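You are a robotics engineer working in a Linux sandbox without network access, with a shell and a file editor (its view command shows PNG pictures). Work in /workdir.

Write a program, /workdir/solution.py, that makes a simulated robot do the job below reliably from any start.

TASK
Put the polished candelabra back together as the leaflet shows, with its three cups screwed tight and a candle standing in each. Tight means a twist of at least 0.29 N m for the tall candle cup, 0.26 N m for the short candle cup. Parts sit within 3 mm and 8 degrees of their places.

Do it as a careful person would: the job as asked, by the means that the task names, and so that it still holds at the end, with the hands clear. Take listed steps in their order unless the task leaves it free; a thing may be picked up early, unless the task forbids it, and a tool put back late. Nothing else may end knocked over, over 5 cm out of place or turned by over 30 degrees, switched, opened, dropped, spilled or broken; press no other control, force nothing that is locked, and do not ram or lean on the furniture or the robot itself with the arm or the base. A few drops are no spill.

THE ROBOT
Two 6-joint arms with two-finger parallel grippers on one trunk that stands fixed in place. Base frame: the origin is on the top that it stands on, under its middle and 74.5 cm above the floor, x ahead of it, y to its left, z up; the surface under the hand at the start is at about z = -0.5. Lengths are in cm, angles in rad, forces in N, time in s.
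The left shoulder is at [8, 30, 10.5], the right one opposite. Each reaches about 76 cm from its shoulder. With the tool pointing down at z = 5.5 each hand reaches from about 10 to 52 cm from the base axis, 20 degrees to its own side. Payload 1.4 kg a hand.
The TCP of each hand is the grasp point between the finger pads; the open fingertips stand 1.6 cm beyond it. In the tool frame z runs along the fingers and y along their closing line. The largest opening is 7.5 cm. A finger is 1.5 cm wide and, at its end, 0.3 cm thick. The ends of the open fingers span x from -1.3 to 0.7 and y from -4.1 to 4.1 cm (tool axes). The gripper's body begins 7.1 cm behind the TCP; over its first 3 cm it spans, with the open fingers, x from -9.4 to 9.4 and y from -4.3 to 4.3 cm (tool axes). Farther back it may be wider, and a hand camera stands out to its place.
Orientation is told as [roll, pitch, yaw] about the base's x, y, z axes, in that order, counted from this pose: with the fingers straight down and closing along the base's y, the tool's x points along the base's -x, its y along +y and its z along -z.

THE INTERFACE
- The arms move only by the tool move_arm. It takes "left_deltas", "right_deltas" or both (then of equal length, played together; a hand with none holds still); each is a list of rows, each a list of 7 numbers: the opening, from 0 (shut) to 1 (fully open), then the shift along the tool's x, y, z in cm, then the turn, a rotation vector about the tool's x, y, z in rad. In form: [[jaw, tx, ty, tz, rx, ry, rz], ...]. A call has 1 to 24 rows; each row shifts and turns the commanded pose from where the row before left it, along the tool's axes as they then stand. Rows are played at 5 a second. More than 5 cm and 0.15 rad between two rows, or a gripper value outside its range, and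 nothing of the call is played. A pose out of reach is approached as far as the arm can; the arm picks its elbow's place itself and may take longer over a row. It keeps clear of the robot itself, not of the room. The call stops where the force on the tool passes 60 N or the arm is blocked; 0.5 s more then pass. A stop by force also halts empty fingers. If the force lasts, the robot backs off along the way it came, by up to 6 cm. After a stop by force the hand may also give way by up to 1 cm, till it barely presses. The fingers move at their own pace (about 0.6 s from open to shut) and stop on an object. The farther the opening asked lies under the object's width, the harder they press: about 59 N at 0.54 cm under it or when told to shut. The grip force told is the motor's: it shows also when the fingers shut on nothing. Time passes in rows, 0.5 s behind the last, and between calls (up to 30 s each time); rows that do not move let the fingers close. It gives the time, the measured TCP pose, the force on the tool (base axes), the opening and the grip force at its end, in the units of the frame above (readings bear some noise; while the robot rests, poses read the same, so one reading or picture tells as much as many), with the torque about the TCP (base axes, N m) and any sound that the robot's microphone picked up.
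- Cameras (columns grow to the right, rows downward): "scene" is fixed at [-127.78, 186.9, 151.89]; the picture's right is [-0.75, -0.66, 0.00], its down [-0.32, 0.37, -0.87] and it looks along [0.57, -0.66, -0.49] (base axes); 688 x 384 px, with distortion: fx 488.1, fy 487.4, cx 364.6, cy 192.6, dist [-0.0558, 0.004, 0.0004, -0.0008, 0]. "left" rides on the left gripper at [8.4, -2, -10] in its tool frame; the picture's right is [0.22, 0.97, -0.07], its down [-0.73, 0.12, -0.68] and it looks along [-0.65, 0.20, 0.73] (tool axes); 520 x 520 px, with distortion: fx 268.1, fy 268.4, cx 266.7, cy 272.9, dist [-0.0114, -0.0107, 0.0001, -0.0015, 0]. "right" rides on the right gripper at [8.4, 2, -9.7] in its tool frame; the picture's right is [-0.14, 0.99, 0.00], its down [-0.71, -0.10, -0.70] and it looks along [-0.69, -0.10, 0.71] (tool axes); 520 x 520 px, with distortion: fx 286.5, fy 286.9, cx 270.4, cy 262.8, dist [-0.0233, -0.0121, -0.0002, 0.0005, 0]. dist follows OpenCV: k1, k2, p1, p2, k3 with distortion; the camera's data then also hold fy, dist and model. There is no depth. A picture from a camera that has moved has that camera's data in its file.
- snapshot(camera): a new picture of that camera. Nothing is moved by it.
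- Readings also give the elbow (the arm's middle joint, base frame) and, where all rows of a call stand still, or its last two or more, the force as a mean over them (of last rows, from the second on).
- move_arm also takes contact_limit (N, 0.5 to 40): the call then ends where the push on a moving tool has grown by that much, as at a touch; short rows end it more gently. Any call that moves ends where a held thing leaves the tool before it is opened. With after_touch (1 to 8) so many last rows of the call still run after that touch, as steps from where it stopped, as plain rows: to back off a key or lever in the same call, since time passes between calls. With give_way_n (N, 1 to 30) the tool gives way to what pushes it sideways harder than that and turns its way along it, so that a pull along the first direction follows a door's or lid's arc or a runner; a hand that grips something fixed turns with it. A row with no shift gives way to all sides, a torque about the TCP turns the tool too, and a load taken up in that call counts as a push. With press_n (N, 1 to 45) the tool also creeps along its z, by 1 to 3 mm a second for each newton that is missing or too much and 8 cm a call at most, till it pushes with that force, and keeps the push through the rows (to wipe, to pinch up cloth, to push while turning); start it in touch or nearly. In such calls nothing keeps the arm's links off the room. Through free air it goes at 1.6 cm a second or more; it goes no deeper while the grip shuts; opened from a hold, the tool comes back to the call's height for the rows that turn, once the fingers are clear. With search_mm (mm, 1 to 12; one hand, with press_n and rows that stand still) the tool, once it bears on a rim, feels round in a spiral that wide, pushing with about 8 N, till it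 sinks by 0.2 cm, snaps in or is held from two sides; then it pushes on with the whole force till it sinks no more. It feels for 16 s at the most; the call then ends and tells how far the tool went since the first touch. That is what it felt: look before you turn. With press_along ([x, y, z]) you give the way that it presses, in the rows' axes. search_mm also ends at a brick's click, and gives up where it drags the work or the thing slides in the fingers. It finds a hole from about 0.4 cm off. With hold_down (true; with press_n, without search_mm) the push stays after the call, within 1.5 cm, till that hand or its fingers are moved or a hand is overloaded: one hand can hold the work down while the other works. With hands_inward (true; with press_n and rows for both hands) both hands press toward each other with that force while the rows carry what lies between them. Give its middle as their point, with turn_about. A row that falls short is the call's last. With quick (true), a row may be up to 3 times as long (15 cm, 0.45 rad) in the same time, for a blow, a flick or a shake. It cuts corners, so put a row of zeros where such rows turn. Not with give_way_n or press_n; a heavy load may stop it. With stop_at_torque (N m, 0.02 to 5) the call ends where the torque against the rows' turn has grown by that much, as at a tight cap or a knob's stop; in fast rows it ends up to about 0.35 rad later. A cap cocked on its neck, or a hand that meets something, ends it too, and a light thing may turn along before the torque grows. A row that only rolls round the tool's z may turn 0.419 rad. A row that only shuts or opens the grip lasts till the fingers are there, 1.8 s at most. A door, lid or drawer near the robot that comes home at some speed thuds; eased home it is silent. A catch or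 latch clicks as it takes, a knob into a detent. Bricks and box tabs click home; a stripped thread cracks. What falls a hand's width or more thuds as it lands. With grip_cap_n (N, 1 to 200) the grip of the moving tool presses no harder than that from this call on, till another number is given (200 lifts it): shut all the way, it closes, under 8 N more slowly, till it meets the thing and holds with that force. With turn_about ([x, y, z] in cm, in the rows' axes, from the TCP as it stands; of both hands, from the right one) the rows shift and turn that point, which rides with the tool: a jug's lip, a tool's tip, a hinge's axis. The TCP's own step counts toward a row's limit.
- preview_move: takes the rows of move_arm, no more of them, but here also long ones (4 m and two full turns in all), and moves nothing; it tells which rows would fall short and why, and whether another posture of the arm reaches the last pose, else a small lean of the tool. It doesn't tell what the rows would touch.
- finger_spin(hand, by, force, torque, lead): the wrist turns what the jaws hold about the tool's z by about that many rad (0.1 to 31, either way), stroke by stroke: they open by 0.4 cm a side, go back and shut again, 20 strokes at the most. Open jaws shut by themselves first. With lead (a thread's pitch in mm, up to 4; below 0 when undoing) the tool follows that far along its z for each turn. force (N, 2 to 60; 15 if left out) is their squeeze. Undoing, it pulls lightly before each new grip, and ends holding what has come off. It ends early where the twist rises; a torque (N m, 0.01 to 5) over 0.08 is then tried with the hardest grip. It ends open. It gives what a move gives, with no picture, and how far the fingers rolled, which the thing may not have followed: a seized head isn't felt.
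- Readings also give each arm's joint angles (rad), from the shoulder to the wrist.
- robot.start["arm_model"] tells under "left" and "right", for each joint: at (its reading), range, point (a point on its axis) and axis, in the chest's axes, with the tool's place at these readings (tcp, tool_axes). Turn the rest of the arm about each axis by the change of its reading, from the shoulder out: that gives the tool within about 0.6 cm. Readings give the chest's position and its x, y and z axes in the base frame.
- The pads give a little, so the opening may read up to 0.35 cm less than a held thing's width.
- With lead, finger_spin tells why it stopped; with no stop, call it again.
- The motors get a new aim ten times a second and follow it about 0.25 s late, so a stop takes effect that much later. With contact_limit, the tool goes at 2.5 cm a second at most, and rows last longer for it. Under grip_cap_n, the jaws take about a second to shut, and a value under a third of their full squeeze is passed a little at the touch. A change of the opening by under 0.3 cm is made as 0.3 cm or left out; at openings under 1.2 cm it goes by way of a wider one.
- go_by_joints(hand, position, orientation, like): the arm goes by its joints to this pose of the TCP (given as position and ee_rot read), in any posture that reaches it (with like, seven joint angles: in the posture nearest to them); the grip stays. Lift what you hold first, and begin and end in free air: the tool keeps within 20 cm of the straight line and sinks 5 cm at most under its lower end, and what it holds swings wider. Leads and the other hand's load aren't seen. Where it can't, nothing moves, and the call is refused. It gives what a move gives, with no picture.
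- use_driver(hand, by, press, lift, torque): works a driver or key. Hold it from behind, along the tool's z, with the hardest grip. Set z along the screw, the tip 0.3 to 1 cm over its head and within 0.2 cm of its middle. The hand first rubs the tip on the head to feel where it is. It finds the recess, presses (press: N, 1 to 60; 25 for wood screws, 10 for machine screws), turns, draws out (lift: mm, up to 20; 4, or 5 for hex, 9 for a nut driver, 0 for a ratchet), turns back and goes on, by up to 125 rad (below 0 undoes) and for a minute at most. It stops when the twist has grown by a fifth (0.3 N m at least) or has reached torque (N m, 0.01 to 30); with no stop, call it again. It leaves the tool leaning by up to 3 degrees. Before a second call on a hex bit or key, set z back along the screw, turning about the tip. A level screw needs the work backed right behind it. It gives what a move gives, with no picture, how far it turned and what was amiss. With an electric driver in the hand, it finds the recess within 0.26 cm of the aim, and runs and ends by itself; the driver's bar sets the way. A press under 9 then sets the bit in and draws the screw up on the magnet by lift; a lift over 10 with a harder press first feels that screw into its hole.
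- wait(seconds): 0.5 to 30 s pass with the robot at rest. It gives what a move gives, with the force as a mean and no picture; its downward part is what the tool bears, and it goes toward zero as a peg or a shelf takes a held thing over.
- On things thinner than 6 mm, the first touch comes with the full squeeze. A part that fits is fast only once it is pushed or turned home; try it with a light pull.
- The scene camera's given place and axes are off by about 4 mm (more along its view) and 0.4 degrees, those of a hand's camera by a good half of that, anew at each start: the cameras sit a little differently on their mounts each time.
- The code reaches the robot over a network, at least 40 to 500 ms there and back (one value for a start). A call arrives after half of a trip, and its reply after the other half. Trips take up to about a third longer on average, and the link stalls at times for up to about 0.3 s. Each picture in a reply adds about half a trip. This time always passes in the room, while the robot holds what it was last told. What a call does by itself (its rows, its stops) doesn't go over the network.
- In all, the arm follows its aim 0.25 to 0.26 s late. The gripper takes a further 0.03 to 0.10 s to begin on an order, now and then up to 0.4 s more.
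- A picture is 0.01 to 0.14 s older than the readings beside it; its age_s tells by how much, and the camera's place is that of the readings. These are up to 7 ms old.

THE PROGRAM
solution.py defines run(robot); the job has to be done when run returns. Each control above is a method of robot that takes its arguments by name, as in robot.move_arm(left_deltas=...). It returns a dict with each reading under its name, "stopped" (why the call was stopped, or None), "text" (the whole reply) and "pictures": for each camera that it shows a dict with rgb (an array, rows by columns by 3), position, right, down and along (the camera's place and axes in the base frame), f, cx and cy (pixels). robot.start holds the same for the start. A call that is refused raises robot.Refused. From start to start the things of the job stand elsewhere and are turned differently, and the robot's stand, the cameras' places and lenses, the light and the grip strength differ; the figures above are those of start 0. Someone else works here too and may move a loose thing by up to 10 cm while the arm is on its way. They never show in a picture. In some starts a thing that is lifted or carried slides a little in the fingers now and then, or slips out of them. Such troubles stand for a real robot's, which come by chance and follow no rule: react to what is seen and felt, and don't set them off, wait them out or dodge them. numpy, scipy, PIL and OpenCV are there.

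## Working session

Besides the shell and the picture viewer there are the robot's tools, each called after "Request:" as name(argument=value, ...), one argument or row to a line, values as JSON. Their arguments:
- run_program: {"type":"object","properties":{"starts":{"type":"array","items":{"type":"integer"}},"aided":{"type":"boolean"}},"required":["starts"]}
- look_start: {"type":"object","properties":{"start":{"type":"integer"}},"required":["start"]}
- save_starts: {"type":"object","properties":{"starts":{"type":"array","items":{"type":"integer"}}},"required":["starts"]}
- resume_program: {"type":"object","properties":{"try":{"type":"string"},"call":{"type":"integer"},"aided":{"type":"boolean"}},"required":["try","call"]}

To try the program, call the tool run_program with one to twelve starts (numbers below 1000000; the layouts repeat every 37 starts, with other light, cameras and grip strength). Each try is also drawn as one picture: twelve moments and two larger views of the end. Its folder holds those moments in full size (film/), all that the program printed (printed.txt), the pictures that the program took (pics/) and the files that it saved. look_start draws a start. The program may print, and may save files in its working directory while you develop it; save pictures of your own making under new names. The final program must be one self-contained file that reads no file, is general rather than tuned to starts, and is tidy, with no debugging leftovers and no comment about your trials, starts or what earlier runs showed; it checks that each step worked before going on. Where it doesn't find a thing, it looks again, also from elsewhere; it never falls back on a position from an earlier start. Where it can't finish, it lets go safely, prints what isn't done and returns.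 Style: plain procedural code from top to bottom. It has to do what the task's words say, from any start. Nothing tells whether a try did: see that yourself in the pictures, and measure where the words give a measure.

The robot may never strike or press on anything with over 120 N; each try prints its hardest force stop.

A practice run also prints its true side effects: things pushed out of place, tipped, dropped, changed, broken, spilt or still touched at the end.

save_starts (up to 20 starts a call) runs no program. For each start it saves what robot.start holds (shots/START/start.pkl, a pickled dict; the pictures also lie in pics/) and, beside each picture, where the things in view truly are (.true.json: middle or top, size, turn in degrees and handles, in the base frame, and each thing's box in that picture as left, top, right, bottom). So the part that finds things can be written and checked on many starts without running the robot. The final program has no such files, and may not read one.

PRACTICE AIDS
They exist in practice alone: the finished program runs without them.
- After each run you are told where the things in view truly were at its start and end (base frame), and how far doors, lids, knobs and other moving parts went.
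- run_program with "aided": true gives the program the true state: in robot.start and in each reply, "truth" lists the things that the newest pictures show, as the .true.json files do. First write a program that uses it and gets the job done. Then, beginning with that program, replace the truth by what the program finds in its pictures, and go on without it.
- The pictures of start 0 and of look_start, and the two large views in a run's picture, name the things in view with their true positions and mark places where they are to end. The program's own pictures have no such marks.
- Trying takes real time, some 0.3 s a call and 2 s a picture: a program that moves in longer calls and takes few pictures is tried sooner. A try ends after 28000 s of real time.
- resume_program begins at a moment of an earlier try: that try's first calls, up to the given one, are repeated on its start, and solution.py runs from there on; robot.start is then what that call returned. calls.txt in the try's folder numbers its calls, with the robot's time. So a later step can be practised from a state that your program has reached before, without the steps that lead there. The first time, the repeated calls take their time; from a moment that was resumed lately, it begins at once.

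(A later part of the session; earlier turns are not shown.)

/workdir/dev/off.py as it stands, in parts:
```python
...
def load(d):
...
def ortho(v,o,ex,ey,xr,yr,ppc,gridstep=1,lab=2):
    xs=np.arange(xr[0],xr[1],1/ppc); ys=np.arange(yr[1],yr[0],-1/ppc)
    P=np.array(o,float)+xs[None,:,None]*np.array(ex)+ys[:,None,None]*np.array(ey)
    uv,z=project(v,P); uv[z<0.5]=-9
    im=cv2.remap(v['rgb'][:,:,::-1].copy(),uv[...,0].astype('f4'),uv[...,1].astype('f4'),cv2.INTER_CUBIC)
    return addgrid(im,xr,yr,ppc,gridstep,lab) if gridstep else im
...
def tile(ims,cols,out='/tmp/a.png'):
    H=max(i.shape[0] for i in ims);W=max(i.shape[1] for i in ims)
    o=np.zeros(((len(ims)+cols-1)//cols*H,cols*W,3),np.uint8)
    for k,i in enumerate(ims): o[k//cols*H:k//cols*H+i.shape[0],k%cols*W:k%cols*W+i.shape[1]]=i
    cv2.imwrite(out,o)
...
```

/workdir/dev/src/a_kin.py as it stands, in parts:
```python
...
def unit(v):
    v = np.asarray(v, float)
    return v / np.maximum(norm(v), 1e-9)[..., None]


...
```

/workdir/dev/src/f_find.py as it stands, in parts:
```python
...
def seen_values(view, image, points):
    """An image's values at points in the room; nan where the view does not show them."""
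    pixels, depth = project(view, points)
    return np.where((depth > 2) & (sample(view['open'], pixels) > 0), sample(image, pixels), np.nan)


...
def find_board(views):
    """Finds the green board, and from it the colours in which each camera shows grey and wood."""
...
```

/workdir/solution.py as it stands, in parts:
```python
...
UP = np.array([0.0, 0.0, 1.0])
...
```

```bash
cd /workdir; cat dev/src/a_kin.py dev/src/b_cal.py dev/src/c_shape.py
```

```text
"""Puts the candelabra together: stem, arm, tall cup, drip pans, short cups, candles.

Lengths are in cm and angles in rad. A pose is a pair (position, rotation matrix) in the base frame.
"""
import cv2
import numpy as np
from scipy import ndimage
from scipy.spatial import ConvexHull
from scipy.spatial.transform import Rotation

# ---------------------------------------------------------------- geometry

UP = np.array([0.0, 0.0, 1.0])
DOWN = np.diag([-1.0, 1.0, -1.0])


def norm(v):
    return np.linalg.norm(v, axis=-1)


def unit(v):
    v = np.asarray(v, float)
    return v / np.maximum(norm(v), 1e-9)[..., None]


def turn(vector):
    return Rotation.from_rotvec(vector).as_matrix()


def turn_vector(R):
    return Rotation.from_matrix(R).as_rotvec()


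def about(axis, angle):
    """Rotations about the x (0), y (1) or z (2) axis."""
    angle = np.asarray(angle, float)
    R = np.zeros(angle.shape + (3, 3))
    j, k = (axis + 1) % 3, (axis + 2) % 3
    R[..., axis, axis] = 1
    R[..., j, j] = R[..., k, k] = np.cos(angle)
    R[..., k, j] = np.sin(angle)
    R[..., j, k] = -np.sin(angle)
    return R


def inverse(R):
    return np.swapaxes(R, -1, -2)


def angle_between(a, b):
    return np.arccos(np.clip((unit(a) * unit(b)).sum(-1), -1, 1))


def swing(a, b):
    """The shortest rotation that takes direction a to direction b."""
    return turn(unit(np.cross(a, b) + [1e-12, 0, 0]) * angle_between(a, b))


def heading(v):
    return np.arctan2(v[..., 1], v[..., 0])


def wrap(angle, period=2 * np.pi):
    return (angle + period / 2) % period - period / 2


def grid(*axes):
    return [g.ravel() for g in np.meshgrid(*axes, indexing='ij')]


# ---------------------------------------------------------------- the arms

SIDE = {'left': 1.0, 'right': -1.0}
OTHER = {'left': 'right', 'right': 'left'}
UPPER_ARM, FOREARM, FOREARM_BEND, WRIST = 26.40, 25.226, 0.2403, 7.40
TCP_FROM_WRIST = np.array([4.40, 0.0, 16.63])
JOINT_LOW = np.array([-2.5, -1.536, 0.035, -1.536, -1.536, -2.059])
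JOINT_HIGH = np.array([2.5, 2.059, 3.054, 1.536, 1.536, 2.059])

# What the readings miss, for each arm: six joint offsets, six joint flexes (per N m),
# the shift and turn of the camera on its bracket, and a shift of the whole arm.
ERROR_MEAN = np.r_[np.zeros(6), np.radians([0, 0.04, 0.06, 0.22, 0.6, 0.1]), np.zeros(9)]
ERROR_SPREAD = np.r_[np.radians([3, 0.7, 0.7, 3, 3, 3, 0.01, 0.03, 0.05, 0.12, 0.25, 0.4]),
                     0.3, 0.25, 0.3, np.radians([0.25, 0.25, 0.25]), 1.5, 1.5, 1.5]
ERROR = {hand: ERROR_MEAN.copy() for hand in SIDE}
MOUNT = {}


def shoulder(hand):
    return np.array([6.0, 30.0 * SIDE[hand], 10.5])


def mirrored(hand, q):
    """Joint angles of the right arm, for either arm."""
    s = -SIDE[hand]
    return np.asarray(q) * [s, 1, 1, 1, s, s]


def forward(hand, q):
    """Tool position, tool rotation and the places of the joints."""
    a = np.moveaxis(np.asarray(q, float), -1, 0)
    out = np.stack([np.cos(a[0]), np.sin(a[0]), 0 * a[0]], -1)
    pitch = a[1] + a[2] + a[3]
    joints = [shoulder(hand) + 2 * out]
    for length, lean in (UPPER_ARM, a[1]), (FOREARM, a[1] + a[2] - FOREARM_BEND), (WRIST, pitch):
        joints.append(joints[-1] + length * (np.sin(lean)[..., None] * out + np.cos(lean)[..., None] * UP))
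    R = about(2, a[0]) @ about(1, pitch - np.pi) @ about(0, -a[4]) @ DOWN @ about(2, a[5])
    return joints[-1] + R @ TCP_FROM_WRIST, R, np.stack(joints, -2)


def backward(hand, p, R):
    """Joint angles for a tool pose; out of reach, the elbow comes out straight."""
    w = p - R @ TCP_FROM_WRIST - shoulder(hand)
    M = about(2, -heading(w)) @ R @ DOWN
    pitch = np.arctan2(M[..., 0, 2], M[..., 2, 2]) + np.pi
    r = norm(w[..., :2]) - 2 - WRIST * np.sin(pitch)
    z = w[..., 2] - WRIST * np.cos(pitch)
    bend = np.arccos(np.clip((r * r + z * z - UPPER_ARM ** 2 - FOREARM ** 2) / (2 * UPPER_ARM * FOREARM), -1, 1))
    lean = np.arctan2(r, z) - np.arctan2(FOREARM * np.sin(bend), UPPER_ARM + FOREARM * np.cos(bend))
    elbow = bend + FOREARM_BEND
    return np.stack([heading(w), lean, elbow, pitch - lean - elbow, np.arcsin(np.clip(M[..., 1, 2], -1, 1)),
                     -np.arctan2(M[..., 1, 0], M[..., 1, 1])], -1)


def gravity_torques(hand, q):
    _, R, joints = forward(hand, q)
    j = np.moveaxis(joints, -2, 0)
    masses = [((j[0] + j[1]) / 2, 1.47), ((j[1] + j[2]) / 2, 0.98), (0.3 * j[2] + 0.7 * j[3], 0.47),
              (j[3] + R @ [0, 0, 2.0], 0.4), (j[3] + R @ [1.5, 0, 8.0], 0.75)]
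    across = about(2, q[..., 0])[..., 1]
    axes = [across, across, across, (R @ about(2, -q[..., 5]))[..., 0], R[..., 2]]
    torques = np.zeros(q.shape)
    for k, axis in enumerate(axes):
        lever = sum((centre - j[min(k, 3)]) * mass for centre, mass in masses[k:])
        torques[..., k + 1] = 0.0981 * (lever[..., 0] * axis[..., 1] - lever[..., 1] * axis[..., 0])
    return torques


def joint_errors(hand, q, error):
    return error[:6] + error[6:12] * gravity_torques(hand, q)


def motor_angles(hand, p, R):
    """What the motors have to read for the tool to be truly at a pose."""
    q = backward(hand, p - ERROR[hand][18:], R)
    return q - joint_errors(hand, q - ERROR[hand][:6], ERROR[hand])


def true_pose(hand, q):
    p, R, _ = forward(hand, q + joint_errors(hand, q, ERROR[hand]))
    return p + ERROR[hand][18:], R


def joint_margin(hand, p, R):
    """How far the joints stay from their ends and from a straight elbow; below 0 out of reach."""
    q = backward(hand, p - ERROR[hand][18:], R)
    both = np.stack([q, q - ERROR[hand][:6]])
    return np.minimum(np.minimum(both - JOINT_LOW, JOINT_HIGH - both).min(-1).min(0), (q[..., 2] - 0.55) / 2)


def camera_pose(hand, p, R, error):
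    return p + R @ (MOUNT[hand][0] + error[12:15]), R @ turn(error[15:18]) @ MOUNT[hand][1]


def read_pose(reply, hand):
    R = Rotation.from_euler('xyz', reply[hand + '_ee_rot']).as_matrix() @ DOWN
    return np.array(reply[hand + '_position'], float), R


# ---------------------------------------------------------------- pictures and calibration

def picture_axes(picture):
    return Rotation.from_matrix(np.c_[picture['right'], picture['down'], picture['along']]).as_matrix()


def note_mount(reply, hand):
    p, R = read_pose(reply, hand)
    picture = reply['pictures'][hand]
    MOUNT[hand] = R.T @ (picture['position'] - p), R.T @ picture_axes(picture)


def make_view(hand, picture, width):
    """A hand's picture without distortion, with the true poses of its camera and tool."""
    K = np.array([[picture['f'], 0, picture['cx']], [0, picture.get('fy', picture['f']), picture['cy']], [0, 0, 1]])
    size = picture['rgb'].shape[1::-1]
    maps = cv2.initUndistortRectifyMap(K, np.array(picture.get('dist', np.zeros(5))), None, K, size, cv2.CV_32FC1)
    R = picture_axes(picture) @ MOUNT[hand][1].T
    view = {'hand': hand, 'K': K, 'width': width, 'q': backward(hand, picture['position'] - R @ MOUNT[hand][0], R),
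            'rgb': cv2.remap(np.ascontiguousarray(picture['rgb']), *maps, cv2.INTER_CUBIC,
                             borderMode=cv2.BORDER_REPLICATE)}
    place_view(view, np.zeros(6))
    return view


def place_view(view, play):
    view['tool'] = true_pose(view['hand'], view['q'] + play)
    view['p'], view['R'] = camera_pose(view['hand'], *view['tool'], ERROR[view['hand']])


def project(view, points):
    """Pixels and depths of points."""
    c = (points - view['p']) @ view['R'] @ view['K'].T
    return c[..., :2] / np.maximum(c[..., 2:], 0.3), c[..., 2]


def rays(view, pixels):
    """Directions of pixels, in the camera's axes."""
    return unit(np.c_[pixels, np.ones(len(pixels))] @ np.linalg.inv(view['K']).T)


def matched_rays(views):
    """For each two views that overlap: their numbers and the rays to the spots that both show."""
    sift = cv2.SIFT_create(contrastThreshold=0.012, nfeatures=2500)
    spots, looks, pairs = [], [], []
    for view in views:
        grey = cv2.cvtColor(view['rgb'], cv2.COLOR_RGB2GRAY)
        keys, look = sift.detectAndCompute(cv2.normalize(grey, None, 0, 255, cv2.NORM_MINMAX), None)
        spots.append(rays(view, np.array([key.pt for key in keys]) - 0.25))
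        looks.append(np.sqrt(look / np.maximum(look.sum(1, keepdims=True), 1)))
    for i, first in enumerate(views):
        for j, second in enumerate(views[:i]):
            alike = looks[i] @ looks[j].T
            own, partner = np.arange(len(alike)), alike.argmax(1)
            best, mutual = alike[own, partner], alike.argmax(0)[partner] == own
            alike[own, partner] = 0
            a, b = spots[i], spots[j][partner]
            miss = np.cross(a @ first['R'].T, b @ second['R'].T) @ unit(first['p'] - second['p'])
            keep = mutual & (1 - best < 0.65 * (1 - alike.max(1))) & (np.abs(miss) < 0.2) & (norm(a - b) > 0.02)
            if keep.sum() < 20:
                continue
            a, b = a[keep], b[keep]
            _, inliers = cv2.findEssentialMat(a[:, :2] / a[:, 2:], b[:, :2] / b[:, 2:], np.eye(3), cv2.RANSAC,
                                              0.999, 0.004)
            if inliers is not None and np.count_nonzero(inliers) >= 15:
                pairs.append((i, j, a[inliers[:, 0] > 0], b[inliers[:, 0] > 0]))
    return pairs


def camera_slopes(view, play):
    """How a view's camera shifts and turns with its arm's errors (21) and the play of its joints (6)."""
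    hand = view['hand']
    q = view['q'] + play
    steps = np.vstack([np.zeros(6), 1e-5 * np.eye(6)])
    p, R = camera_pose(hand, *true_pose(hand, q + steps), ERROR[hand])
    joints = np.c_[p[1:] - p[0], turn_vector(R[1:] @ R[0].T)].T / 1e-5
    return np.c_[joints, joints * gravity_torques(hand, q), np.kron(np.eye(2), view['tool'][1]),
                 np.eye(6, 3)], joints


def calibrate(views):
    """Finds the arms' errors that make the rays of matched spots meet. Gives the typical miss in rad."""
    pairs = matched_rays(views)
    n = len(views)
    mean = np.r_[ERROR_MEAN, ERROR_MEAN, np.zeros(6 * n)]
    trust = 1 / np.r_[ERROR_SPREAD, ERROR_SPREAD, np.tile(np.radians([0.06, 0.04, 0.04, 0.08, 0.1, 0.12]), n)] ** 2
    x = mean.copy()
    for step in range(26):
        ERROR['left'], ERROR['right'] = x[:21].copy(), x[21:42].copy()
        slopes = np.zeros((6 * n, len(x)))
        for k, view in enumerate(views):
            own, arm = slice(42 + 6 * k, 48 + 6 * k), slice(0, 21) if view['hand'] == 'left' else slice(21, 42)
            place_view(view, x[own])
            slopes[6 * k:6 * k + 6, arm], slopes[6 * k:6 * k + 6, own] = camera_slopes(view, x[own])
        H, g, misses = np.zeros((6 * n, 6 * n)), np.zeros(6 * n), [[1.0]]
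        for k, view in enumerate(views):
            # The fingertips are never far from where they are read; that ties the pictures to the base frame.
            J = np.c_[np.eye(3), np.cross(np.eye(3), view['tool'][0] - view['p']).T]
            H[6 * k:6 * k + 6, 6 * k:6 * k + 6] = J.T @ J
            g[6 * k:6 * k + 6] = J.T @ (view['tool'][0] - forward(view['hand'], view['q'])[0])
        tolerance = max(0.0012, 0.06 * 0.75 ** step)
        for i, j, a, b in pairs:
            a, b, t = a @ views[i]['R'].T, b @ views[j]['R'].T, views[i]['p'] - views[j]['p']
            ab, bt, ta = np.cross(a, b), np.cross(b, t), np.cross(t, a)
            size = np.hypot(norm(bt), norm(ta))
            miss = ab @ t / size
            grow = (miss / size)[:, None]
            shift = ab - grow * (np.cross(a, ta) + np.cross(bt, b))
            J = np.c_[shift, np.cross(a, bt) - grow * (a @ t)[:, None] * ta,
                      -shift, np.cross(b, ta) + grow * (b @ t)[:, None] * bt] / size[:, None]
            weight = min(1.0, 60 / len(miss)) / (tolerance ** 2 + miss ** 2)
            index = np.r_[6 * i:6 * i + 6, 6 * j:6 * j + 6]
            H[np.ix_(index, index)] += J.T @ (J * weight[:, None])
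            g[index] += J.T @ (weight * miss)
            misses.append(np.abs(miss))
        x -= np.linalg.solve(slopes.T @ H @ slopes + np.diag(trust), slopes.T @ g + trust * (x - mean))
    return np.median(np.concatenate(misses))


# ---------------------------------------------------------------- shapes
# A shape is a union of convex pieces. A thing is a shape with a place 'p', a rotation 'R' and a 'size'.

BRASS, STEEL, DARK, WAX, WOOD = range(5)


def circle(radius, z, x=0.0, sides=32):
    a = np.arange(sides) * 2 * np.pi / sides
    radius *= 2 / (1 + np.cos(np.pi / sides))
    return np.c_[x + radius * np.cos(a), radius * np.sin(a), np.full(sides, z)]


def rectangle(half_x, half_y, z):
    return np.array([[half_x, half_y, z], [-half_x, half_y, z], [-half_x, -half_y, z], [half_x, -half_y, z]])


def block(low, high, material):
    return [(np.array(grid(*zip(low, high)), float).T, material)]


def lathe(profile, material, x=0.0):
    """The convex pieces of a turned part, from its (radius, height) pairs."""
    runs = [[profile[0]]]
    for before, (r, z), after in zip(profile, profile[1:], profile[2:] + [None]):
        runs[-1].append((r, z))
        if after and (r - before[0]) * (after[1] - z) < (z - before[1]) * (after[0] - r):
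            runs.append([(r, z)])
    return [(np.vstack([circle(r, z, x) for r, z in run]), material) for run in runs if run[-1][1] > run[0][1]]


def tube(path, radius, material):
    pieces = []
    for a, b in zip(np.array(path[:-1], float), np.array(path[1:], float)):
        ring = circle(radius, 0, sides=16) @ swing(UP, b - a).T
        pieces.append((np.vstack([ring + a, ring + b]), material))
    return pieces


def make_shape(pieces, marks=(), spacing=0.22):
    """Face planes for casting rays, and points along the edges for outlines.

    Marks are level loops on top faces, such as holes, each with the material that lies around it.
    """
    planes, edges = [], []
    for corners, material in pieces:
        hull = ConvexHull(corners)
        faces = hull.equations
        planes.append(np.unique(faces.round(4), axis=0))
        for i, k in zip(*np.nonzero(hull.neighbors > np.arange(len(faces))[:, None])):
            j = hull.neighbors[i, k]
            if faces[i, :3] @ faces[j, :3] < 0.99999:
                a, b = corners[np.delete(hull.simplices[i], k)]
                edges.append((a, b, faces[i], faces[j], faces[i, :3] + faces[j, :3], material, 0))
    for loop, material in marks:
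        for a, b in zip(loop, np.roll(loop, -1, 0)):
            edges.append((a, b, [0, 0, 1, -a[2] - 1], [0, 0, 0, -1], np.cross(UP, b - a), material, 1))
    rows = []
    for a, b, *rest in edges:
        count = max(1, round(norm(b - a) / spacing))
        rows += [np.hstack([a + (b - a) * (k + 0.5) / count, (b - a) / count, *rest]) for k in range(count)]
    rows = np.array(rows)
    middle = (rows[:, :3].min(0) + rows[:, :3].max(0)) / 2
    return {'planes': np.vstack(planes), 'starts': np.cumsum([0] + [len(p) for p in planes[:-1]]),
            'materials': np.array([material for _, material in pieces]),
            'middle': middle, 'radius': norm(rows[:, :3] - middle).max() + spacing,
            'points': rows[:, :3], 'steps': rows[:, 3:6], 'faces': rows[:, 6:14].reshape(-1, 2, 4),
            'outward': unit(rows[:, 14:17]), 'material': rows[:, 17].astype(int), 'mark': rows[:, 18] > 0}


def make_thing(kind, p, R, size=1.0):
    return {'kind': kind, 'p': np.array(p, float), 'R': np.array(R, float), 'size': size}


def to_world(thing, points):
    return thing['p'] + thing['size'] * np.asarray(points, float) @ thing['R'].T


def to_local(thing, points):
    return (points - thing['p']) @ thing['R'] / thing['size']


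def middle_of(thing):
    return to_world(thing, SHAPES[thing['kind']]['middle'])
```

```bash
cd /workdir; cat dev/src/d_models.py dev/src/e_see.py dev/src/f_find.py; cat dev/exp1.py dev/off.py dev/sub.py
```

```text
BOARD_HALF, BOARD_THICKNESS = (33.45, 16.25), 0.85
RACK = (16.0, 7.4, 0.0), (32.6, 11.6, 2.3)
PROFILES = {
    'stem': [(1.5, 0), (1.5, 0.3), (1.1, 0.8), (1.7, 2.0), (1.6, 2.9), (0.9, 4.6), (1.35, 5.3), (1.35, 5.72)],
    'tall cup': [(1.2, 0), (1.2, 0.3), (0.5, 0.9), (0.7, 1.8), (2.27, 2.4), (2.27, 2.6), (1.4, 2.7), (1.4, 5.2)],
    'short cup': [(1.05, 0), (1.05, 0.3), (0.45, 0.7), (0.5, 1.1), (1.4, 1.7), (1.4, 3.6), (1.45, 3.6), (1.45, 3.8)],
    'pan': [(1.6, 0), (2.5, 0.6), (2.5, 1.14)],
    'candle': [(1.0, 0), (1.0, 9.5), (0.2, 11.0)],
}
SCROLL = np.array([[1.3, 0, 0.6], [3.0, 1.5, 0.6], [5.3, -1.6, 0.6], [7.0, 0, 0.6]])
SHAPES = {kind: make_shape(lathe(profile, WAX if kind == 'candle' else BRASS)) for kind, profile in PROFILES.items()}
SHAPES['board'] = make_shape(block(*RACK, WOOD), [(rectangle(32.25, 15.05, 0), WOOD)], spacing=1.0)
SHAPES['foot'] = make_shape(
    block((-5.35, -5.35, 0), (5.35, 5.35, 1.2), DARK) + lathe([(4.5, 1.2), (4.5, 1.5), (3.2, 2.3), (1.7, 2.6), (1.7, 3.1)], BRASS)
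    + block((-0.45, -0.45, 3.1), (0.45, 0.45, 9.9), STEEL) + lathe([(0.3, 9.9), (0.3, 11.0), (0.15, 11.2)], STEEL))
FINGER = [(np.array([[0.7, 0, 1.5], [-0.5, 0, 1.5], [0.7, 0.3, 1.5], [-0.5, 0.3, 1.5], [0.7, 0.8, -1.2], [-3.0, 0.7, -1.2],
                     [0.7, 0.2, -6.0], [0.7, 1.2, -6.0], [-7.5, 0.2, -6.0], [-7.5, 1.2, -6.0]]), DARK),
          (np.array([[0.7, 0.1, -1.2], [0.7, 0.8, -1.2], [-2.5, 0.5, -1.2], [0.7, 2.4, -5.2], [0.7, 2.4, -7.3],
                     [0.7, 0.3, -7.3], [-4.0, 2.4, -7.3], [-4.0, 0.3, -7.3]]), DARK)]
FINGER += block((-9.4, 0.2, -6.0), (-5.0, 1.4, -4.5), DARK)
SHAPES['finger'] = make_shape(FINGER, spacing=3)
SHAPES['palm'] = make_shape(block((-9.4, -4.4, -10), (0.9, 4.4, -6.3), DARK) + tube([(-4.4, 0, -10), (-4.4, 0, -20)], 3.6, DARK)
                            + tube([(-2, 0, -11.5), (9, 0, -11.5)], 1.5, DARK), spacing=3)


# ---------------------------------------------------------------- fitting shapes to pictures

WHITE, WOOD_YELLOW = {}, {}
FREE, LEVEL = np.array([1, 1, 1, 0.4, 0.4, 0.4, 1e-4]), np.array([1, 1, 1, 1e-4, 1e-4, 0.4, 1e-4])


def hand_things(p, R, width):
    """A hand, as things that hide others."""
    return [make_thing('palm', p, R)] + [make_thing('finger', p + R[:, 1] * s * width / 2, R * [1, s, 1]) for s in (1, -1)]


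def cast(origin, directions, things):
    """How far rays go till they meet one of the things, and the material there (-1 for none)."""
    distance, material = np.full(len(directions), np.inf), np.full(len(directions), -1)
    for thing in things:
        shape = SHAPES[thing['kind']]
        o, d = to_local(thing, origin), directions @ thing['R']
        near = np.nonzero(norm(np.cross(d, shape['middle'] - o)) < shape['radius'])[0]
        if len(near) == 0:
            continue
        slope = (shape['planes'][:, :3] @ d[near].T).astype(np.float32) + 1e-12
        t = -(shape['planes'] @ np.r_[o, 1]).astype(np.float32)[:, None] / slope
        enter = np.maximum.reduceat(np.where(slope < 0, t, 0), shape['starts'])
        leave = np.minimum.reduceat(np.where(slope > 0, t, np.inf), shape['starts'])
        enter = np.where(enter < leave, enter * thing['size'], np.inf)
        closer = enter.min(0) < distance[near]
        distance[near[closer]] = enter.min(0)[closer]
        material[near[closer]] = shape['materials'][enter.argmin(0)[closer]]
    return distance, material


def sample(image, pixels):
    flat = pixels.reshape(-1, 2).astype(np.float32)
    padded = np.resize(flat, (len(flat) // 1000 + 1, 1000, 2))
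    values = cv2.remap(image, padded, None, cv2.INTER_LINEAR)
    return values.reshape((-1,) + image.shape[2:])[:len(flat)].reshape(pixels.shape[:-1] + image.shape[2:]).astype(np.float32)


def tints(view):
    """How yellow and how red each pixel is."""
    r, g, b = cv2.split((cv2.GaussianBlur(view['rgb'].astype(np.float32), (0, 0), 0.6) + 4) / WHITE[view['hand']])
    return np.log((r + g) / (2 * b)), np.log(r / g)


def ramp(values, low, high):
    return np.clip((values - low) / (high - low), 0, 1)


def mark_open(view):
    """Notes where the hand does not hide the picture."""
    rows, columns = view['rgb'].shape[:2]
    v, u = np.mgrid[4:rows:8, 4:columns:8]
    directions = rays(view, np.c_[u.ravel(), v.ravel()]) @ view['R'].T
    hidden = cast(view['p'], directions, hand_things(*view['tool'], view['width']))[1].reshape(u.shape) >= 0
    view['open'] = (cv2.resize(hidden.astype(np.float32), (columns, rows)) == 0).astype(np.uint8)


def mark_colours(view):
    """Notes where the picture shows brass and the red of the candles."""
    yellow, red = tints(view)
    wood = WOOD_YELLOW[view['hand']]
    stripe = ramp(red - 0.55 * yellow, 0.15, 0.4)
    view['brass'] = (255 * ramp(yellow, wood + 0.06, wood + 0.26) * (1 - stripe)).astype(np.uint8)
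    view['red'] = (255 * stripe).astype(np.uint8)


def outline(view, thing, others):
    """The points of a thing's outline that a view shows, with their outward normals in the picture."""
    shape = SHAPES[thing['kind']]
    facing = shape['faces'] @ np.r_[to_local(thing, view['p']), 1] > 0
    index = np.nonzero(facing[:, 0] != facing[:, 1])[0]
    points = to_world(thing, shape['points'][index])
    pixels, depth = project(view, points)
    inside = (depth > 2) & (pixels > 6).all(1) & (pixels < np.array(view['rgb'].shape[1::-1]) - 7).all(1)
    index, points, pixels = index[inside], points[inside], pixels[inside]
    along = project(view, points + shape['steps'][index] @ thing['R'].T)[0] - pixels
    outward = project(view, points + 0.05 * shape['outward'][index] @ thing['R'].T)[0] - pixels
    normals = unit(along[:, ::-1] * [1, -1])
    normals *= np.where((normals * outward).sum(1) < 0, -1, 1)[:, None]
    distance, behind = cast(view['p'], rays(view, pixels + 0.8 * normals) @ view['R'].T, [thing] + others + view['hands'])
    material, mark = shape['material'][index], shape['mark'][index]
    seen = (distance > norm(points - view['p']) - 0.5 * mark) & (mark | (behind != material))
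    return {'points': points[seen], 'pixels': pixels[seen], 'normals': normals[seen], 'material': material[seen],
            'mark': mark[seen], 'length': np.minimum(norm(along[seen]), 5)}


def edge_scores(view, edge, reach):
    """How much the picture looks like the thing's edge at steps across its outline."""
    offsets = np.arange(-reach - 2.5, reach + 2.6, 0.5)
    pixels = edge['pixels'][:, None] + offsets[:, None] * edge['normals'][:, None]
    colour = sample(view['rgb'], pixels)
    change = norm(colour[:, 6:-4] - colour[:, 4:-6])
    brass = ndimage.uniform_filter1d(sample(view['brass'], pixels) / 255, 3, axis=1)
    leaves_brass = np.clip(brass[:, 1:-9] - brass[:, 9:-1], 0, 1)
    change *= np.where((edge['material'] == BRASS)[:, None] & ~edge['mark'][:, None], 0.25 + 0.75 * leaves_brass, 1)
    return offsets[5:-5], (change / (change.max(1, keepdims=True) + 5)) ** 2


def fit(thing, views, others=(), spread=FREE, reaches=(8, 4, 3)):
    """Moves a thing till its outline lies on the views' edges. Spread: how far shift, turn and size may go."""
    start, thing = thing, dict(thing)
    trust = 1 / np.asarray(spread, float) ** 2
    for reach in reaches:
        pivot = middle_of(thing)
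        slopes, scores, weights = [], [], []
        for view in views:
            edge = outline(view, thing, list(others))
            if len(edge['points']) < 5:
                continue
            offsets, score = edge_scores(view, edge, reach)
            moved = project(view, edge['points'][:, None] + 1e-3 * np.eye(3))[0] - edge['pixels'][:, None]
            push, lever = (moved * edge['normals'][:, None]).sum(2) / 1e-3, edge['points'] - pivot
            slopes.append(np.c_[push, np.cross(lever, push), (lever * push).sum(1)])
            scores.append(score)
            weights.append(edge['length'] / 5)
        if not slopes:
            break
        J, scores, weights = np.vstack(slopes), np.vstack(scores), np.concatenate(weights)
        gone = np.r_[pivot - middle_of(start), turn_vector(thing['R'] @ start['R'].T), thing['size'] / start['size'] - 1]
        x = np.zeros(7)
        for blur in np.geomspace(reach / 1.5, max(0.8, reach / 5), 8):
            pull = scores * np.exp(-0.5 * ((offsets - (J @ x)[:, None]) / blur) ** 2)
            mass = pull.sum(1) + 1e-9
            w = weights * mass / (mass + 1) / blur ** 2
            x = np.linalg.solve(J.T @ (J * w[:, None]) + np.diag(trust), J.T @ (w * (pull @ offsets) / mass) - trust * gone)
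        R = turn(x[3:6])
        thing.update(p=pivot + x[:3] + (1 + x[6]) * R @ (thing['p'] - pivot), R=R @ thing['R'], size=thing['size'] * (1 + x[6]))
    return thing


# ---------------------------------------------------------------- finding things

def seen_values(view, image, points):
    """An image's values at points in the room; nan where the view does not show them."""
    pixels, depth = project(view, points)
    return np.where((depth > 2) & (sample(view['open'], pixels) > 0), sample(image, pixels), np.nan)


def mean_seen(views, images, points, doubt=0.01):
    total, count = np.zeros(points.shape[:-1]), np.zeros(points.shape[:-1])
    for view, image in zip(views, images):
        values = seen_values(view, image, points)
        total += np.nan_to_num(values)
        count += np.isfinite(values)
    return total / (count + doubt)


def find_board(views):
    """Finds the green board, and from it the colours in which each camera shows grey and wood."""
    for hand in SIDE:
        own = [view for view in views if view['hand'] == hand]
        grey = np.median([view['rgb'][view['open'] == 0].mean(0) + 4 for view in own], 0)
        WHITE[hand] = (grey / grey[1]).astype(np.float32)
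    yellows = [tints(view)[0] for view in views]
    x, y = np.mgrid[5:62:0.5, -60:60:0.5]
    top = np.stack([x, y, 0 * x + 0.3], -1)
    green = mean_seen(views, [(tints(view)[1] < -0.04).astype(np.uint8) for view in views], top) > 0.5
    labels, _ = ndimage.label(ndimage.binary_opening(green, iterations=2))
    mat = labels == np.bincount(labels.ravel())[1:].argmax() + 1
    centre, sides, angle = cv2.minAreaRect(np.c_[x[mat], y[mat]].astype(np.float32))
    yaw = wrap(np.radians(angle) + (np.pi / 2 if sides[0] > sides[1] else 0), np.pi) - np.pi / 2
    board = make_thing('board', [*centre, 0.3], about(2, yaw), max(sides) / 64.2)
    local = to_local(board, top)
    table = ((np.abs(local[..., 0]) > 35) | (local[..., 1] < -18)) & (np.abs(local[..., 0]) < 43) & (local[..., 1] < 14) & (x > 11)
    for hand in SIDE:
        WOOD_YELLOW[hand] = np.nanpercentile([seen_values(view, yellow, top[table])
                                              for view, yellow in zip(views, yellows) if view['hand'] == hand], 65)
    for view in views:
        mark_colours(view)
    return fit(board, views, spread=[2, 2, 2, 0.002, 0.002, 0.1, 0.05], reaches=(10, 6, 3))



import pickle, os, time
np.set_printoptions(precision=2, suppress=True, linewidth=200)
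CMD = {}; JAW = {'left': 1.0, 'right': 1.0}; LAST = {}; SHOTS = []
SURVEY = [[-0.12, -0.56, 1.98, 1.3, 0.4, 1.48], [0.52, 0.56, 1.17, 1.35, -1.0, 1.71], [-0.21, -0.23, 2.09, 1.12, -1.1, 1.68], [0.55, -0.37, 2.35, 0.2, -0.82, 1.4], [0.58, 0.29, 1.53, 1.38, -1.13, -0.0], [1.12, 0.02, 1.47, 1.25, -0.1, -0.99], [1.41, -0.24, 2.15, 1.13, 0.95, -1.57], [-0.16, -0.33, 1.87, 1.42, 0.12, -1.78]]
PARK = [-0.1, -0.7, 1.9, 1.1, 0, 0]
def log(*a): print(*a, file=open('log.txt', 'a'), flush=True)
def begin(robot):
    LAST['r'] = robot.start
    for h in SIDE: CMD[h] = read_pose(robot.start, h); note_mount(robot.start, h)
def play(robot, h, poses, **kw):
    rows = []; p, R = CMD[h]
    for p1, R1 in poses:
        rows.append([JAW[h], *(R.T @ (p1 - p)).tolist(), *turn_vector(R.T @ R1).tolist()]); p, R = p1, R1
    for i in range(0, len(rows), 24):
        r = robot.move_arm(**{h + '_deltas': rows[i:i + 24]}, **kw)
        if r['stopped']: log('STOP', r['stopped']); break
    CMD[h] = p, R; LAST['r'] = r
    return r
def jmove(robot, h, *goals):
    poses = []; q0 = backward(h, *CMD[h])
    for q1 in goals:
        for n in range(1, 99):
            P, Rs, _ = forward(h, np.linspace(q0, q1, n + 1))
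            if norm(np.diff(P, axis=0)).max() < 4.9 and norm(turn_vector(Rs[1:] @ inverse(Rs[:-1]))).max() < 0.148: break
        poses += list(zip(P[1:], Rs[1:])); q0 = q1
    return play(robot, h, poses)
def snap(robot, h, tag=''):
    s = robot.snapshot(camera=h)
    pic = dict(s['pictures'][h]); v = make_view(h, pic, LAST['r'][h + '_gripper_width'])
    pic['rgb'] = cv2.imencode('.png', pic['rgb'])[1]
    SHOTS.append(dict(h=h, tag=tag, pic=pic, r={k: v for k, v in LAST['r'].items() if k not in ('pictures', 'text')}, truth=s.get('truth')))
    return v
def dump(): pickle.dump((SHOTS, MOUNT, ERROR), open('shots.pkl', 'wb'))
def survey(robot):
    views = []
    for h in SIDE: jmove(robot, h, [backward(h, *CMD[h])[0], 0.2, 1.25, 1.3, 0, 0], mirrored(h, PARK))
    for h in SIDE:
        for q in SURVEY:
            jmove(robot, h, mirrored(h, q)); views.append(snap(robot, h, 'survey'))
        jmove(robot, h, mirrored(h, PARK))
    t = time.process_time(); m = calibrate(views); log('cal', m * 250, time.process_time() - t)
    for h in SIDE: log(h, np.degrees(ERROR[h][:12]), ERROR[h][12:15], np.degrees(ERROR[h][15:]))
    return views
BODY = np.array([[0,4,1.6],[0,-4,1.6],[-9,6,-8],[-9,-6,-8],[11,4,-10],[11,-4,-10]])
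def aim(h, target, cam, spot=(0, -0.35), zmin=1.5):
    """motor angles that put the camera near cam, with the target at a spot of the picture"""
    d = unit(np.array(target, float) - cam); ray = MOUNT[h][1] @ unit([spot[0], spot[1], 1])
    R = turn(np.outer(np.linspace(-np.pi, np.pi, 73), d)) @ swing(ray, d)
    p = cam - R @ MOUNT[h][0]
    low = (p[:, None] + BODY @ inverse(R))[:, :, 2].min(1)
    m = joint_margin(h, p, R); s = np.where((m > 0.03) & (low > zmin), np.minimum(m, 0.2) * 10 + np.minimum(low, 14), -99); k = s.argmax()
    return None if s[k] < -50 else motor_angles(h, p[k], R[k])
import glob,pickle,sys,time,os
for _f in sorted(glob.glob('/workdir/dev/src/*.py')): exec(compile(open(_f).read(),_f,'exec'))
np.set_printoptions(precision=2,suppress=True,linewidth=200)
def load(d):
    sh,M,E=pickle.load(open(d+'/shots.pkl','rb'))[:3]
    MOUNT.update(M); ERROR.update({h:np.r_[E[h],0,0,0][:21] for h in E}); V=[]
    for s in sh:
        pic=dict(s['pic']); pic['rgb']=cv2.imdecode(pic['rgb'],1)
        v=make_view(s['h'],pic,s['r'][s['h']+'_gripper_width']); v['s']=s; V.append(v); o=OTHER[s['h']]
        v['hands']=hand_things(*v['tool'],v['width'])+hand_things(*true_pose(o,backward(o,*read_pose(s['r'],o))),s['r'][o+'_gripper_width']); mark_open(v)
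    T={}
    for s in sh[:16]:
        for t in s['truth'] or []: T[t['name'],tuple(t['centre'])]=t
    return V,list(T.values())
def ortho(v,o,ex,ey,xr,yr,ppc,gridstep=1,lab=2):
    xs=np.arange(xr[0],xr[1],1/ppc); ys=np.arange(yr[1],yr[0],-1/ppc)
    P=np.array(o,float)+xs[None,:,None]*np.array(ex)+ys[:,None,None]*np.array(ey)
    uv,z=project(v,P); uv[z<0.5]=-9
    im=cv2.remap(v['rgb'][:,:,::-1].copy(),uv[...,0].astype('f4'),uv[...,1].astype('f4'),cv2.INTER_CUBIC)
    return addgrid(im,xr,yr,ppc,gridstep,lab) if gridstep else im
def addgrid(im,xr,yr,ppc,gridstep=1,lab=2):
    g=im.copy()
    for k in range(int(np.ceil(xr[0]/gridstep)),int(xr[1]/gridstep)+1):
        u=int(round((k*gridstep-xr[0])*ppc)); cv2.line(g,(u,0),(u,9999),(255,255,0) if k%lab else (0,0,255),1)
    for k in range(int(np.ceil(yr[0]/gridstep)),int(yr[1]/gridstep)+1):
        u=int(round((yr[1]-k*gridstep)*ppc)); cv2.line(g,(0,u),(9999,u),(255,255,0) if k%lab else (0,0,255),1)
    im=cv2.addWeighted(im,.72,g,.28,0)
    for k in range(-200,200,lab):
        cv2.putText(im,'%g'%(k*gridstep),(int((k*gridstep-xr[0])*ppc),12),0,.4,(255,0,255),1); cv2.putText(im,'%g'%(k*gridstep),(0,int((yr[1]-k*gridstep)*ppc)),0,.4,(255,0,255),1)
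    return im
def tile(ims,cols,out='/tmp/a.png'):
    H=max(i.shape[0] for i in ims);W=max(i.shape[1] for i in ims)
    o=np.zeros(((len(ims)+cols-1)//cols*H,cols*W,3),np.uint8)
    for k,i in enumerate(ims): o[k//cols*H:k//cols*H+i.shape[0],k%cols*W:k%cols*W+i.shape[1]]=i
    cv2.imwrite(out,o)
def overlay(v,things,centre,half,sz=300,others=()):
    """crop around a world point, half in cm"""
    c,z=project(v,np.array(centre,float)); r=half*v['K'][0,0]/z*norm(centre-v['p'])/z; k=sz/(2*r)
    up=project(v,centre+UP*.5)[0]-c; a=np.arctan2(up[0],-up[1]) if norm(up)>.15*r/half*.5 else np.pi
    A=k*np.array([[np.cos(a),np.sin(a)],[-np.sin(a),np.cos(a)]]); M=np.c_[A,sz/2-A@c]
    im=cv2.warpAffine(v['rgb'][:,:,::-1].copy(),M,(sz,sz),flags=cv2.INTER_CUBIC)
    for i,t in enumerate(things):
        e=outline(v,t,[o for o in things if o is not t]+list(others))
        for p in e['pixels']@A.T+M[:,2]: cv2.circle(im,(int(p[0]*16),int(p[1]*16)),14,[(255,0,255),(255,255,0),(0,0,255),(255,0,0)][i%4],-1,cv2.LINE_AA,4)
    return im
def near_views(V,c,n=4):
    c=np.array(c,float)
    ok=[v for v in V if np.isfinite(seen_values(v,v['open'],c[None]))[0]]
    return sorted(ok,key=lambda v:norm(v['p']-c))[:n]
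def sub(f,a,b):
    f='/workdir/dev/src/'+f if '/' not in f else f
    s=open(f).read(); assert s.count(a)==1,(f,a,s.count(a)); open(f,'w').write(s.replace(a,b))
def subdef(f,name,new):
    import re
    f='/workdir/dev/src/'+f if '/' not in f else f
    s=open(f).read(); m=re.search(r'^def %s\(.*?(?=^\S|\Z)'%name,s[0:].replace('def %s('%name,'def %s('%name),re.S|re.M)
    i=s.index('def %s('%name); m=re.compile(r'^\S',re.M).search(s,s.index('\n',i)+1); j=m.start() if m else len(s)
    open(f,'w').write(s[:i]+(new.strip('\n')+'\n\n\n' if new.strip() else '')+s[j:])
```

```bash
cd /workdir; ls pics shots start0/pics | head -40; cat dev/mont.py dev/crop.py; ls runs/005_start0 | head; nproc; free -g
```

```text
pics:

shots:
0
1
10
11
2
3
4
5
6
7
8
9

start0/pics:
000_left.json
000_left.png
000_right.json
000_right.png
000_scene.json
000_scene.png
import sys,cv2,glob,numpy as np
# usage: mont.py out cols scale files...
out,cols,sc=sys.argv[1],int(sys.argv[2]),float(sys.argv[3])
ims=[]
for f in sys.argv[4:]:
    im=cv2.imread(f)
    if im.shape[0]==im.shape[1]: im=im[::-1,::-1].copy()
    im=cv2.resize(im,None,fx=sc,fy=sc,interpolation=cv2.INTER_CUBIC if sc>1 else cv2.INTER_AREA)
    cv2.putText(im,f.split('/')[-1][:-4],(4,14),0,0.5,(0,255,255),1)
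    ims.append(im)
H=max(i.shape[0] for i in ims);W=max(i.shape[1] for i in ims)
rows=(len(ims)+cols-1)//cols
o=np.zeros((rows*H,cols*W,3),np.uint8)
for k,i in enumerate(ims): o[k//cols*H:k//cols*H+i.shape[0],k%cols*W:k%cols*W+i.shape[1]]=i
cv2.imwrite(out,o)
import sys,cv2,numpy as np
# usage: crop.py out cols size  file:cx:cy:half ...   (coords in the upright picture)
out,cols,sz=sys.argv[1],int(sys.argv[2]),int(sys.argv[3])
ims=[]
for a in sys.argv[4:]:
    f,cx,cy,h=a.split(':');cx,cy,h=int(cx),int(cy),int(h)
    im=cv2.imread(f)
    if im.shape[0]==im.shape[1]: im=im[::-1,::-1].copy()
    im=cv2.copyMakeBorder(im,h,h,h,h,0)[cy:cy+2*h,cx:cx+2*h]
    im=cv2.resize(im,(sz,sz),interpolation=cv2.INTER_CUBIC)
    cv2.putText(im,f.split('/')[-1][:-4],(4,14),0,0.5,(0,255,255),1)
    ims.append(im)
rows=(len(ims)+cols-1)//cols
o=np.zeros((rows*sz,cols*sz,3),np.uint8)
for k,i in enumerate(ims): o[k//cols*sz:(k//cols+1)*sz,k%cols*sz:(k%cols+1)*sz]=i
cv2.imwrite(out,o)
calls.txt
film
film.png
log.txt
pics
printed.txt
sfm.pkl
shots.pkl
solution.py
2
               total        used        free      shared  buff/cache   available
Mem:               3           0           3           0           0           3
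Swap:              0           0           0
```

View /workdir/start0/pics/000_right.png

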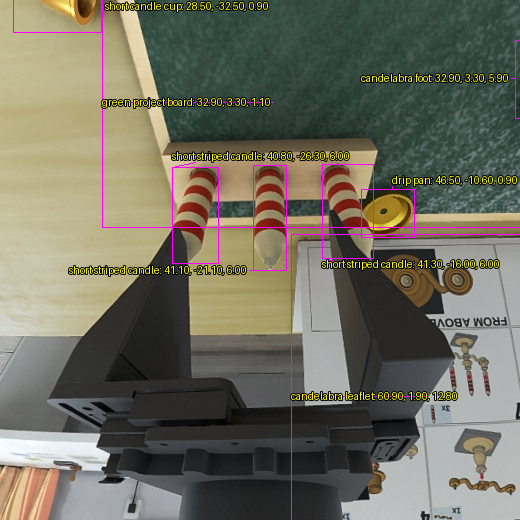

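```bash
cd /workdir/dev; cat > /tmp/t.py <<'E'
exec(open('/workdir/dev/off.py').read())
ims=[]
for s in [0,3,7,9]:
    V,T=load('/workdir/data/%d'%s)
    L=[t for t in T if 'leaflet' in t['name']][0]
    if s==0:
        for t in T: print(t)
    c=np.array(L['centre']); 
    b=find_board(V)
    ex=b['R'][:,0]; ey=unit(UP+0.35*b['R'][:,1])
    best=max(V,key=lambda v:np.isfinite(seen_values(v,v['open'],c+np.outer(np.linspace(-20,20,9).repeat(5),ex)+np.outer(np.tile(np.linspace(-12,12,5),9),ey))).sum())
    ims.append(ortho(best,c,ex,ey,(-25,25),(-17,17),14,0))
tile(ims,2)
E
OMP_NUM_THREADS=1 python3 /tmp/t.py
```

```text
{'name': 'turned stem', 'centre': [19.9, 1.2, 3.2], 'size': [3.6, 3.4, 5.6], 'yaw': -64.0, 'tilt': 0, 'foot_top_z': [0.4, 6.0]}
{'name': 'scrolled arm', 'centre': [48.1, 20.7, 1.5], 'size': [19.4, 5.0, 2.6], 'yaw': -94.0, 'tilt': 0, 'foot_top_z': [0.2, 2.8]}
{'name': 'short striped candle', 'centre': [41.3, -16.0, 6.0], 'size': [2.0, 2.0, 11.3], 'yaw': -115.0, 'tilt': 0, 'foot_top_z': [0.4, 11.7]}
{'name': 'drip pan', 'centre': [30.3, 27.2, 0.9], 'size': [4.9, 4.9, 1.1], 'yaw': 72.0, 'tilt': 0, 'foot_top_z': [0.4, 1.5]}
{'name': 'short striped candle', 'centre': [41.1, -21.1, 6.0], 'size': [2.0, 2.0, 11.3], 'yaw': -28.0, 'tilt': 0, 'foot_top_z': [0.4, 11.7]}
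{'name': 'drip pan', 'centre': [46.5, -10.6, 0.9], 'size': [4.9, 4.9, 1.1], 'yaw': 120.0, 'tilt': 0, 'foot_top_z': [0.4, 1.5]}
{'name': 'short striped candle', 'centre': [40.8, -26.3, 6.0], 'size': [2.0, 2.0, 11.3], 'yaw': -98.0, 'tilt': 0, 'foot_top_z': [0.4, 11.7]}
{'name': 'tall candle cup', 'centre': [19.8, -22.2, 2.9], 'size': [4.7, 4.5, 5.1], 'yaw': -26.0, 'tilt': 0, 'foot_top_z': [0.4, 5.5]}
{'name': 'short candle cup', 'centre': [28.5, -32.5, 0.9], 'size': [3.0, 2.9, 3.8], 'yaw': 149.0, 'tilt': 87, 'foot_top_z': [-0.6, 2.4]}
{'name': 'yellow t-shirt', 'centre': [20.2, -54.2, 1.7], 'corners': [[20.1, -63.7, 1.2], [31.0, -51.6, 0.6], [15.3, -42.3, 0.1], [9.1, -55.4, 1.0]], 'top_z': 6.0, 'own_corners': [[15.1, -56.3, -0.2], [20.7, -53.6, -0.3], [23.2, -60.5, -0.4], [16.4, -42.5, -0.3]], 'lies_open': 0.22, 'neck': [25.0, -50.9, -0.3]}
{'name': 'candelabra foot', 'centre': [32.9, 3.3, 5.9], 'size': [10.5, 10.5, 11.0], 'yaw': -93.0, 'tilt': 0, 'foot_top_z': [0.4, 11.4]}
{'name': 'green project board', 'centre': [32.9, 3.3, 1.1], 'size': [65.8, 32.0, 3.1], 'yaw': -93.0, 'tilt': 0, 'foot_top_z': [-0.5, 2.6]}
{'name': 'tumbler', 'centre': [29.9, 75.5, 21.6], 'size': [7.4, 7.4, 10.1], 'yaw': 177.0, 'tilt': 0, 'foot_top_z': [16.5, 26.6]}
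{'name': 'short candle cup', 'centre': [15.1, 24.2, 0.9], 'size': [3.0, 2.9, 3.8], 'yaw': -20.0, 'tilt': 87, 'foot_top_z': [-0.6, 2.4]}
{'name': 'candelabra leaflet', 'centre': [60.9, 1.9, 12.8], 'size': [42.0, 19.3, 26.5], 'yaw': -93.0, 'tilt': 0, 'foot_top_z': [-0.5, 26.1]}
```

View /tmp/a.png

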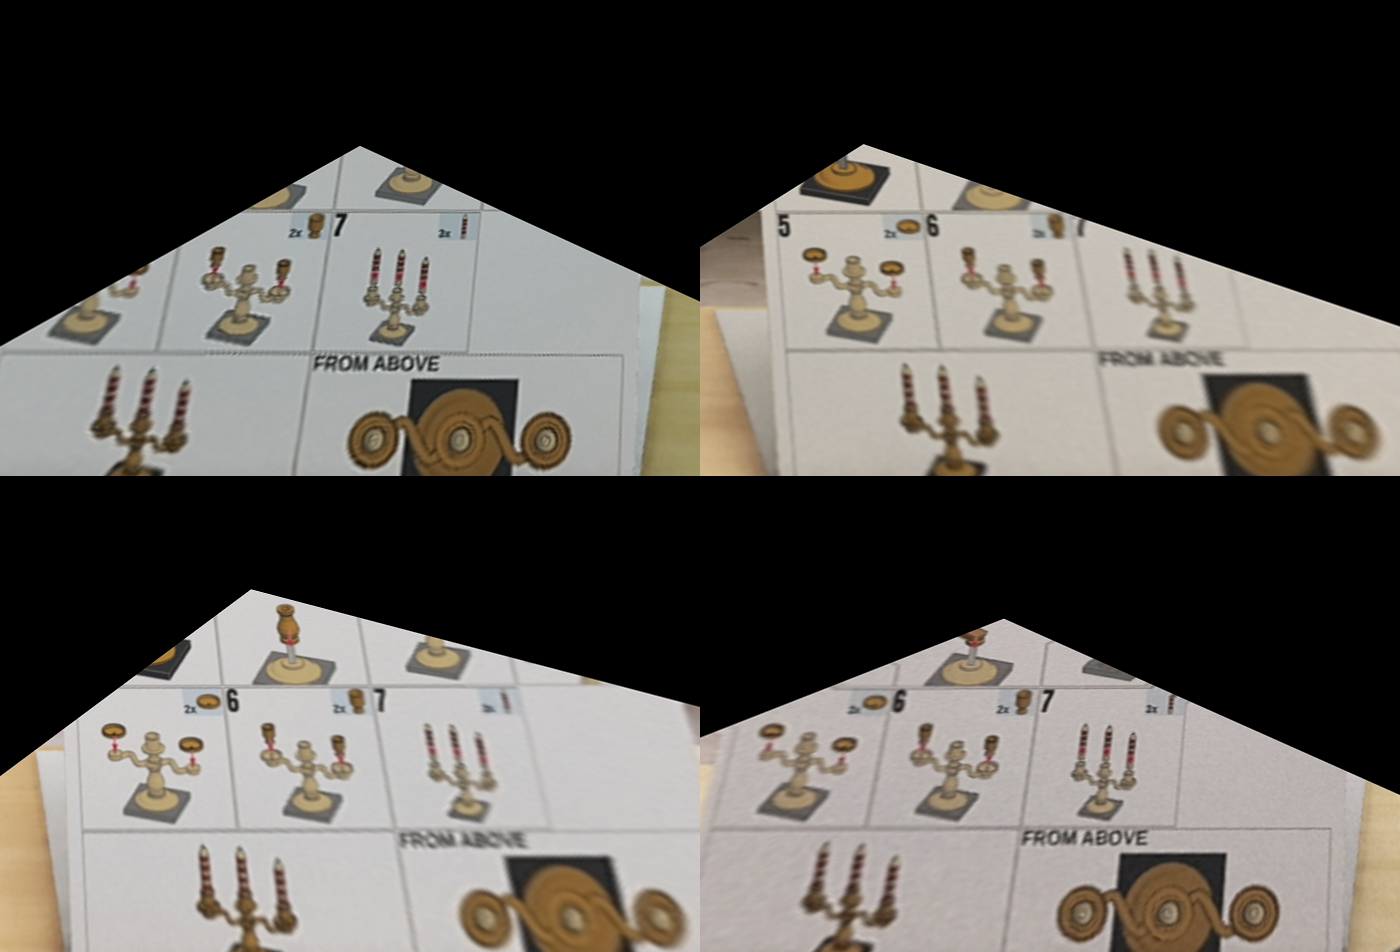

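```bash
cd /workdir; python3 dev/mont.py /tmp/a.png 2 1 shots/1/pics/*scene.png shots/2/pics/*scene.png shots/5/pics/*scene.png shots/8/pics/*scene.png; python3 - <<'E'
import json,glob
for s in range(12):
    T=json.load(open(glob.glob('/workdir/shots/%d/pics/*scene.true.json'%s)[0]))
    T=T if isinstance(T,list) else T.get('things',T)
    print(s,[(t['name'],t.get('centre'),t.get('size')) for t in T if not any(k in t['name'] for k in ['candle','stem','arm','pan','candelabra','board'])])
E
```

```text
0 [('yellow t-shirt', [20.2, -54.2, 1.7], None)]
1 [('yellow t-shirt', [29.3, -59.2, 1.7], None)]
2 [('yellow t-shirt', [31.0, -47.6, 1.7], None)]
3 [('yellow t-shirt', [15.6, -53.8, 1.7], None), ('tumbler', [40.0, 73.9, 21.3], [7.5, 7.5, 9.5])]
4 [('yellow t-shirt', [23.6, -48.9, 1.7], None)]
5 [('tumbler', [33.8, 68.1, 21.5], [8.1, 8.1, 10.0]), ('yellow t-shirt', [24.3, -64.9, 1.7], None)]
6 [('yellow t-shirt', [32.0, -58.5, 1.9], None)]
7 [('yellow t-shirt', [27.9, -62.9, 1.3], None)]
8 [('tumbler', [25.5, 60.6, 21.4], [8.0, 8.0, 10.1]), ('yellow t-shirt', [31.4, -62.6, 1.6], None), ('citrus press', [42.4, 73.2, 30.4], [14.0, 18.2, 28.1])]
9 [('yellow t-shirt', [20.3, -54.4, 1.3], None)]
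10 [('yellow t-shirt', [30.5, -59.3, 1.3], None)]
11 [('yellow t-shirt', [19.9, -52.3, 1.8], None)]
```

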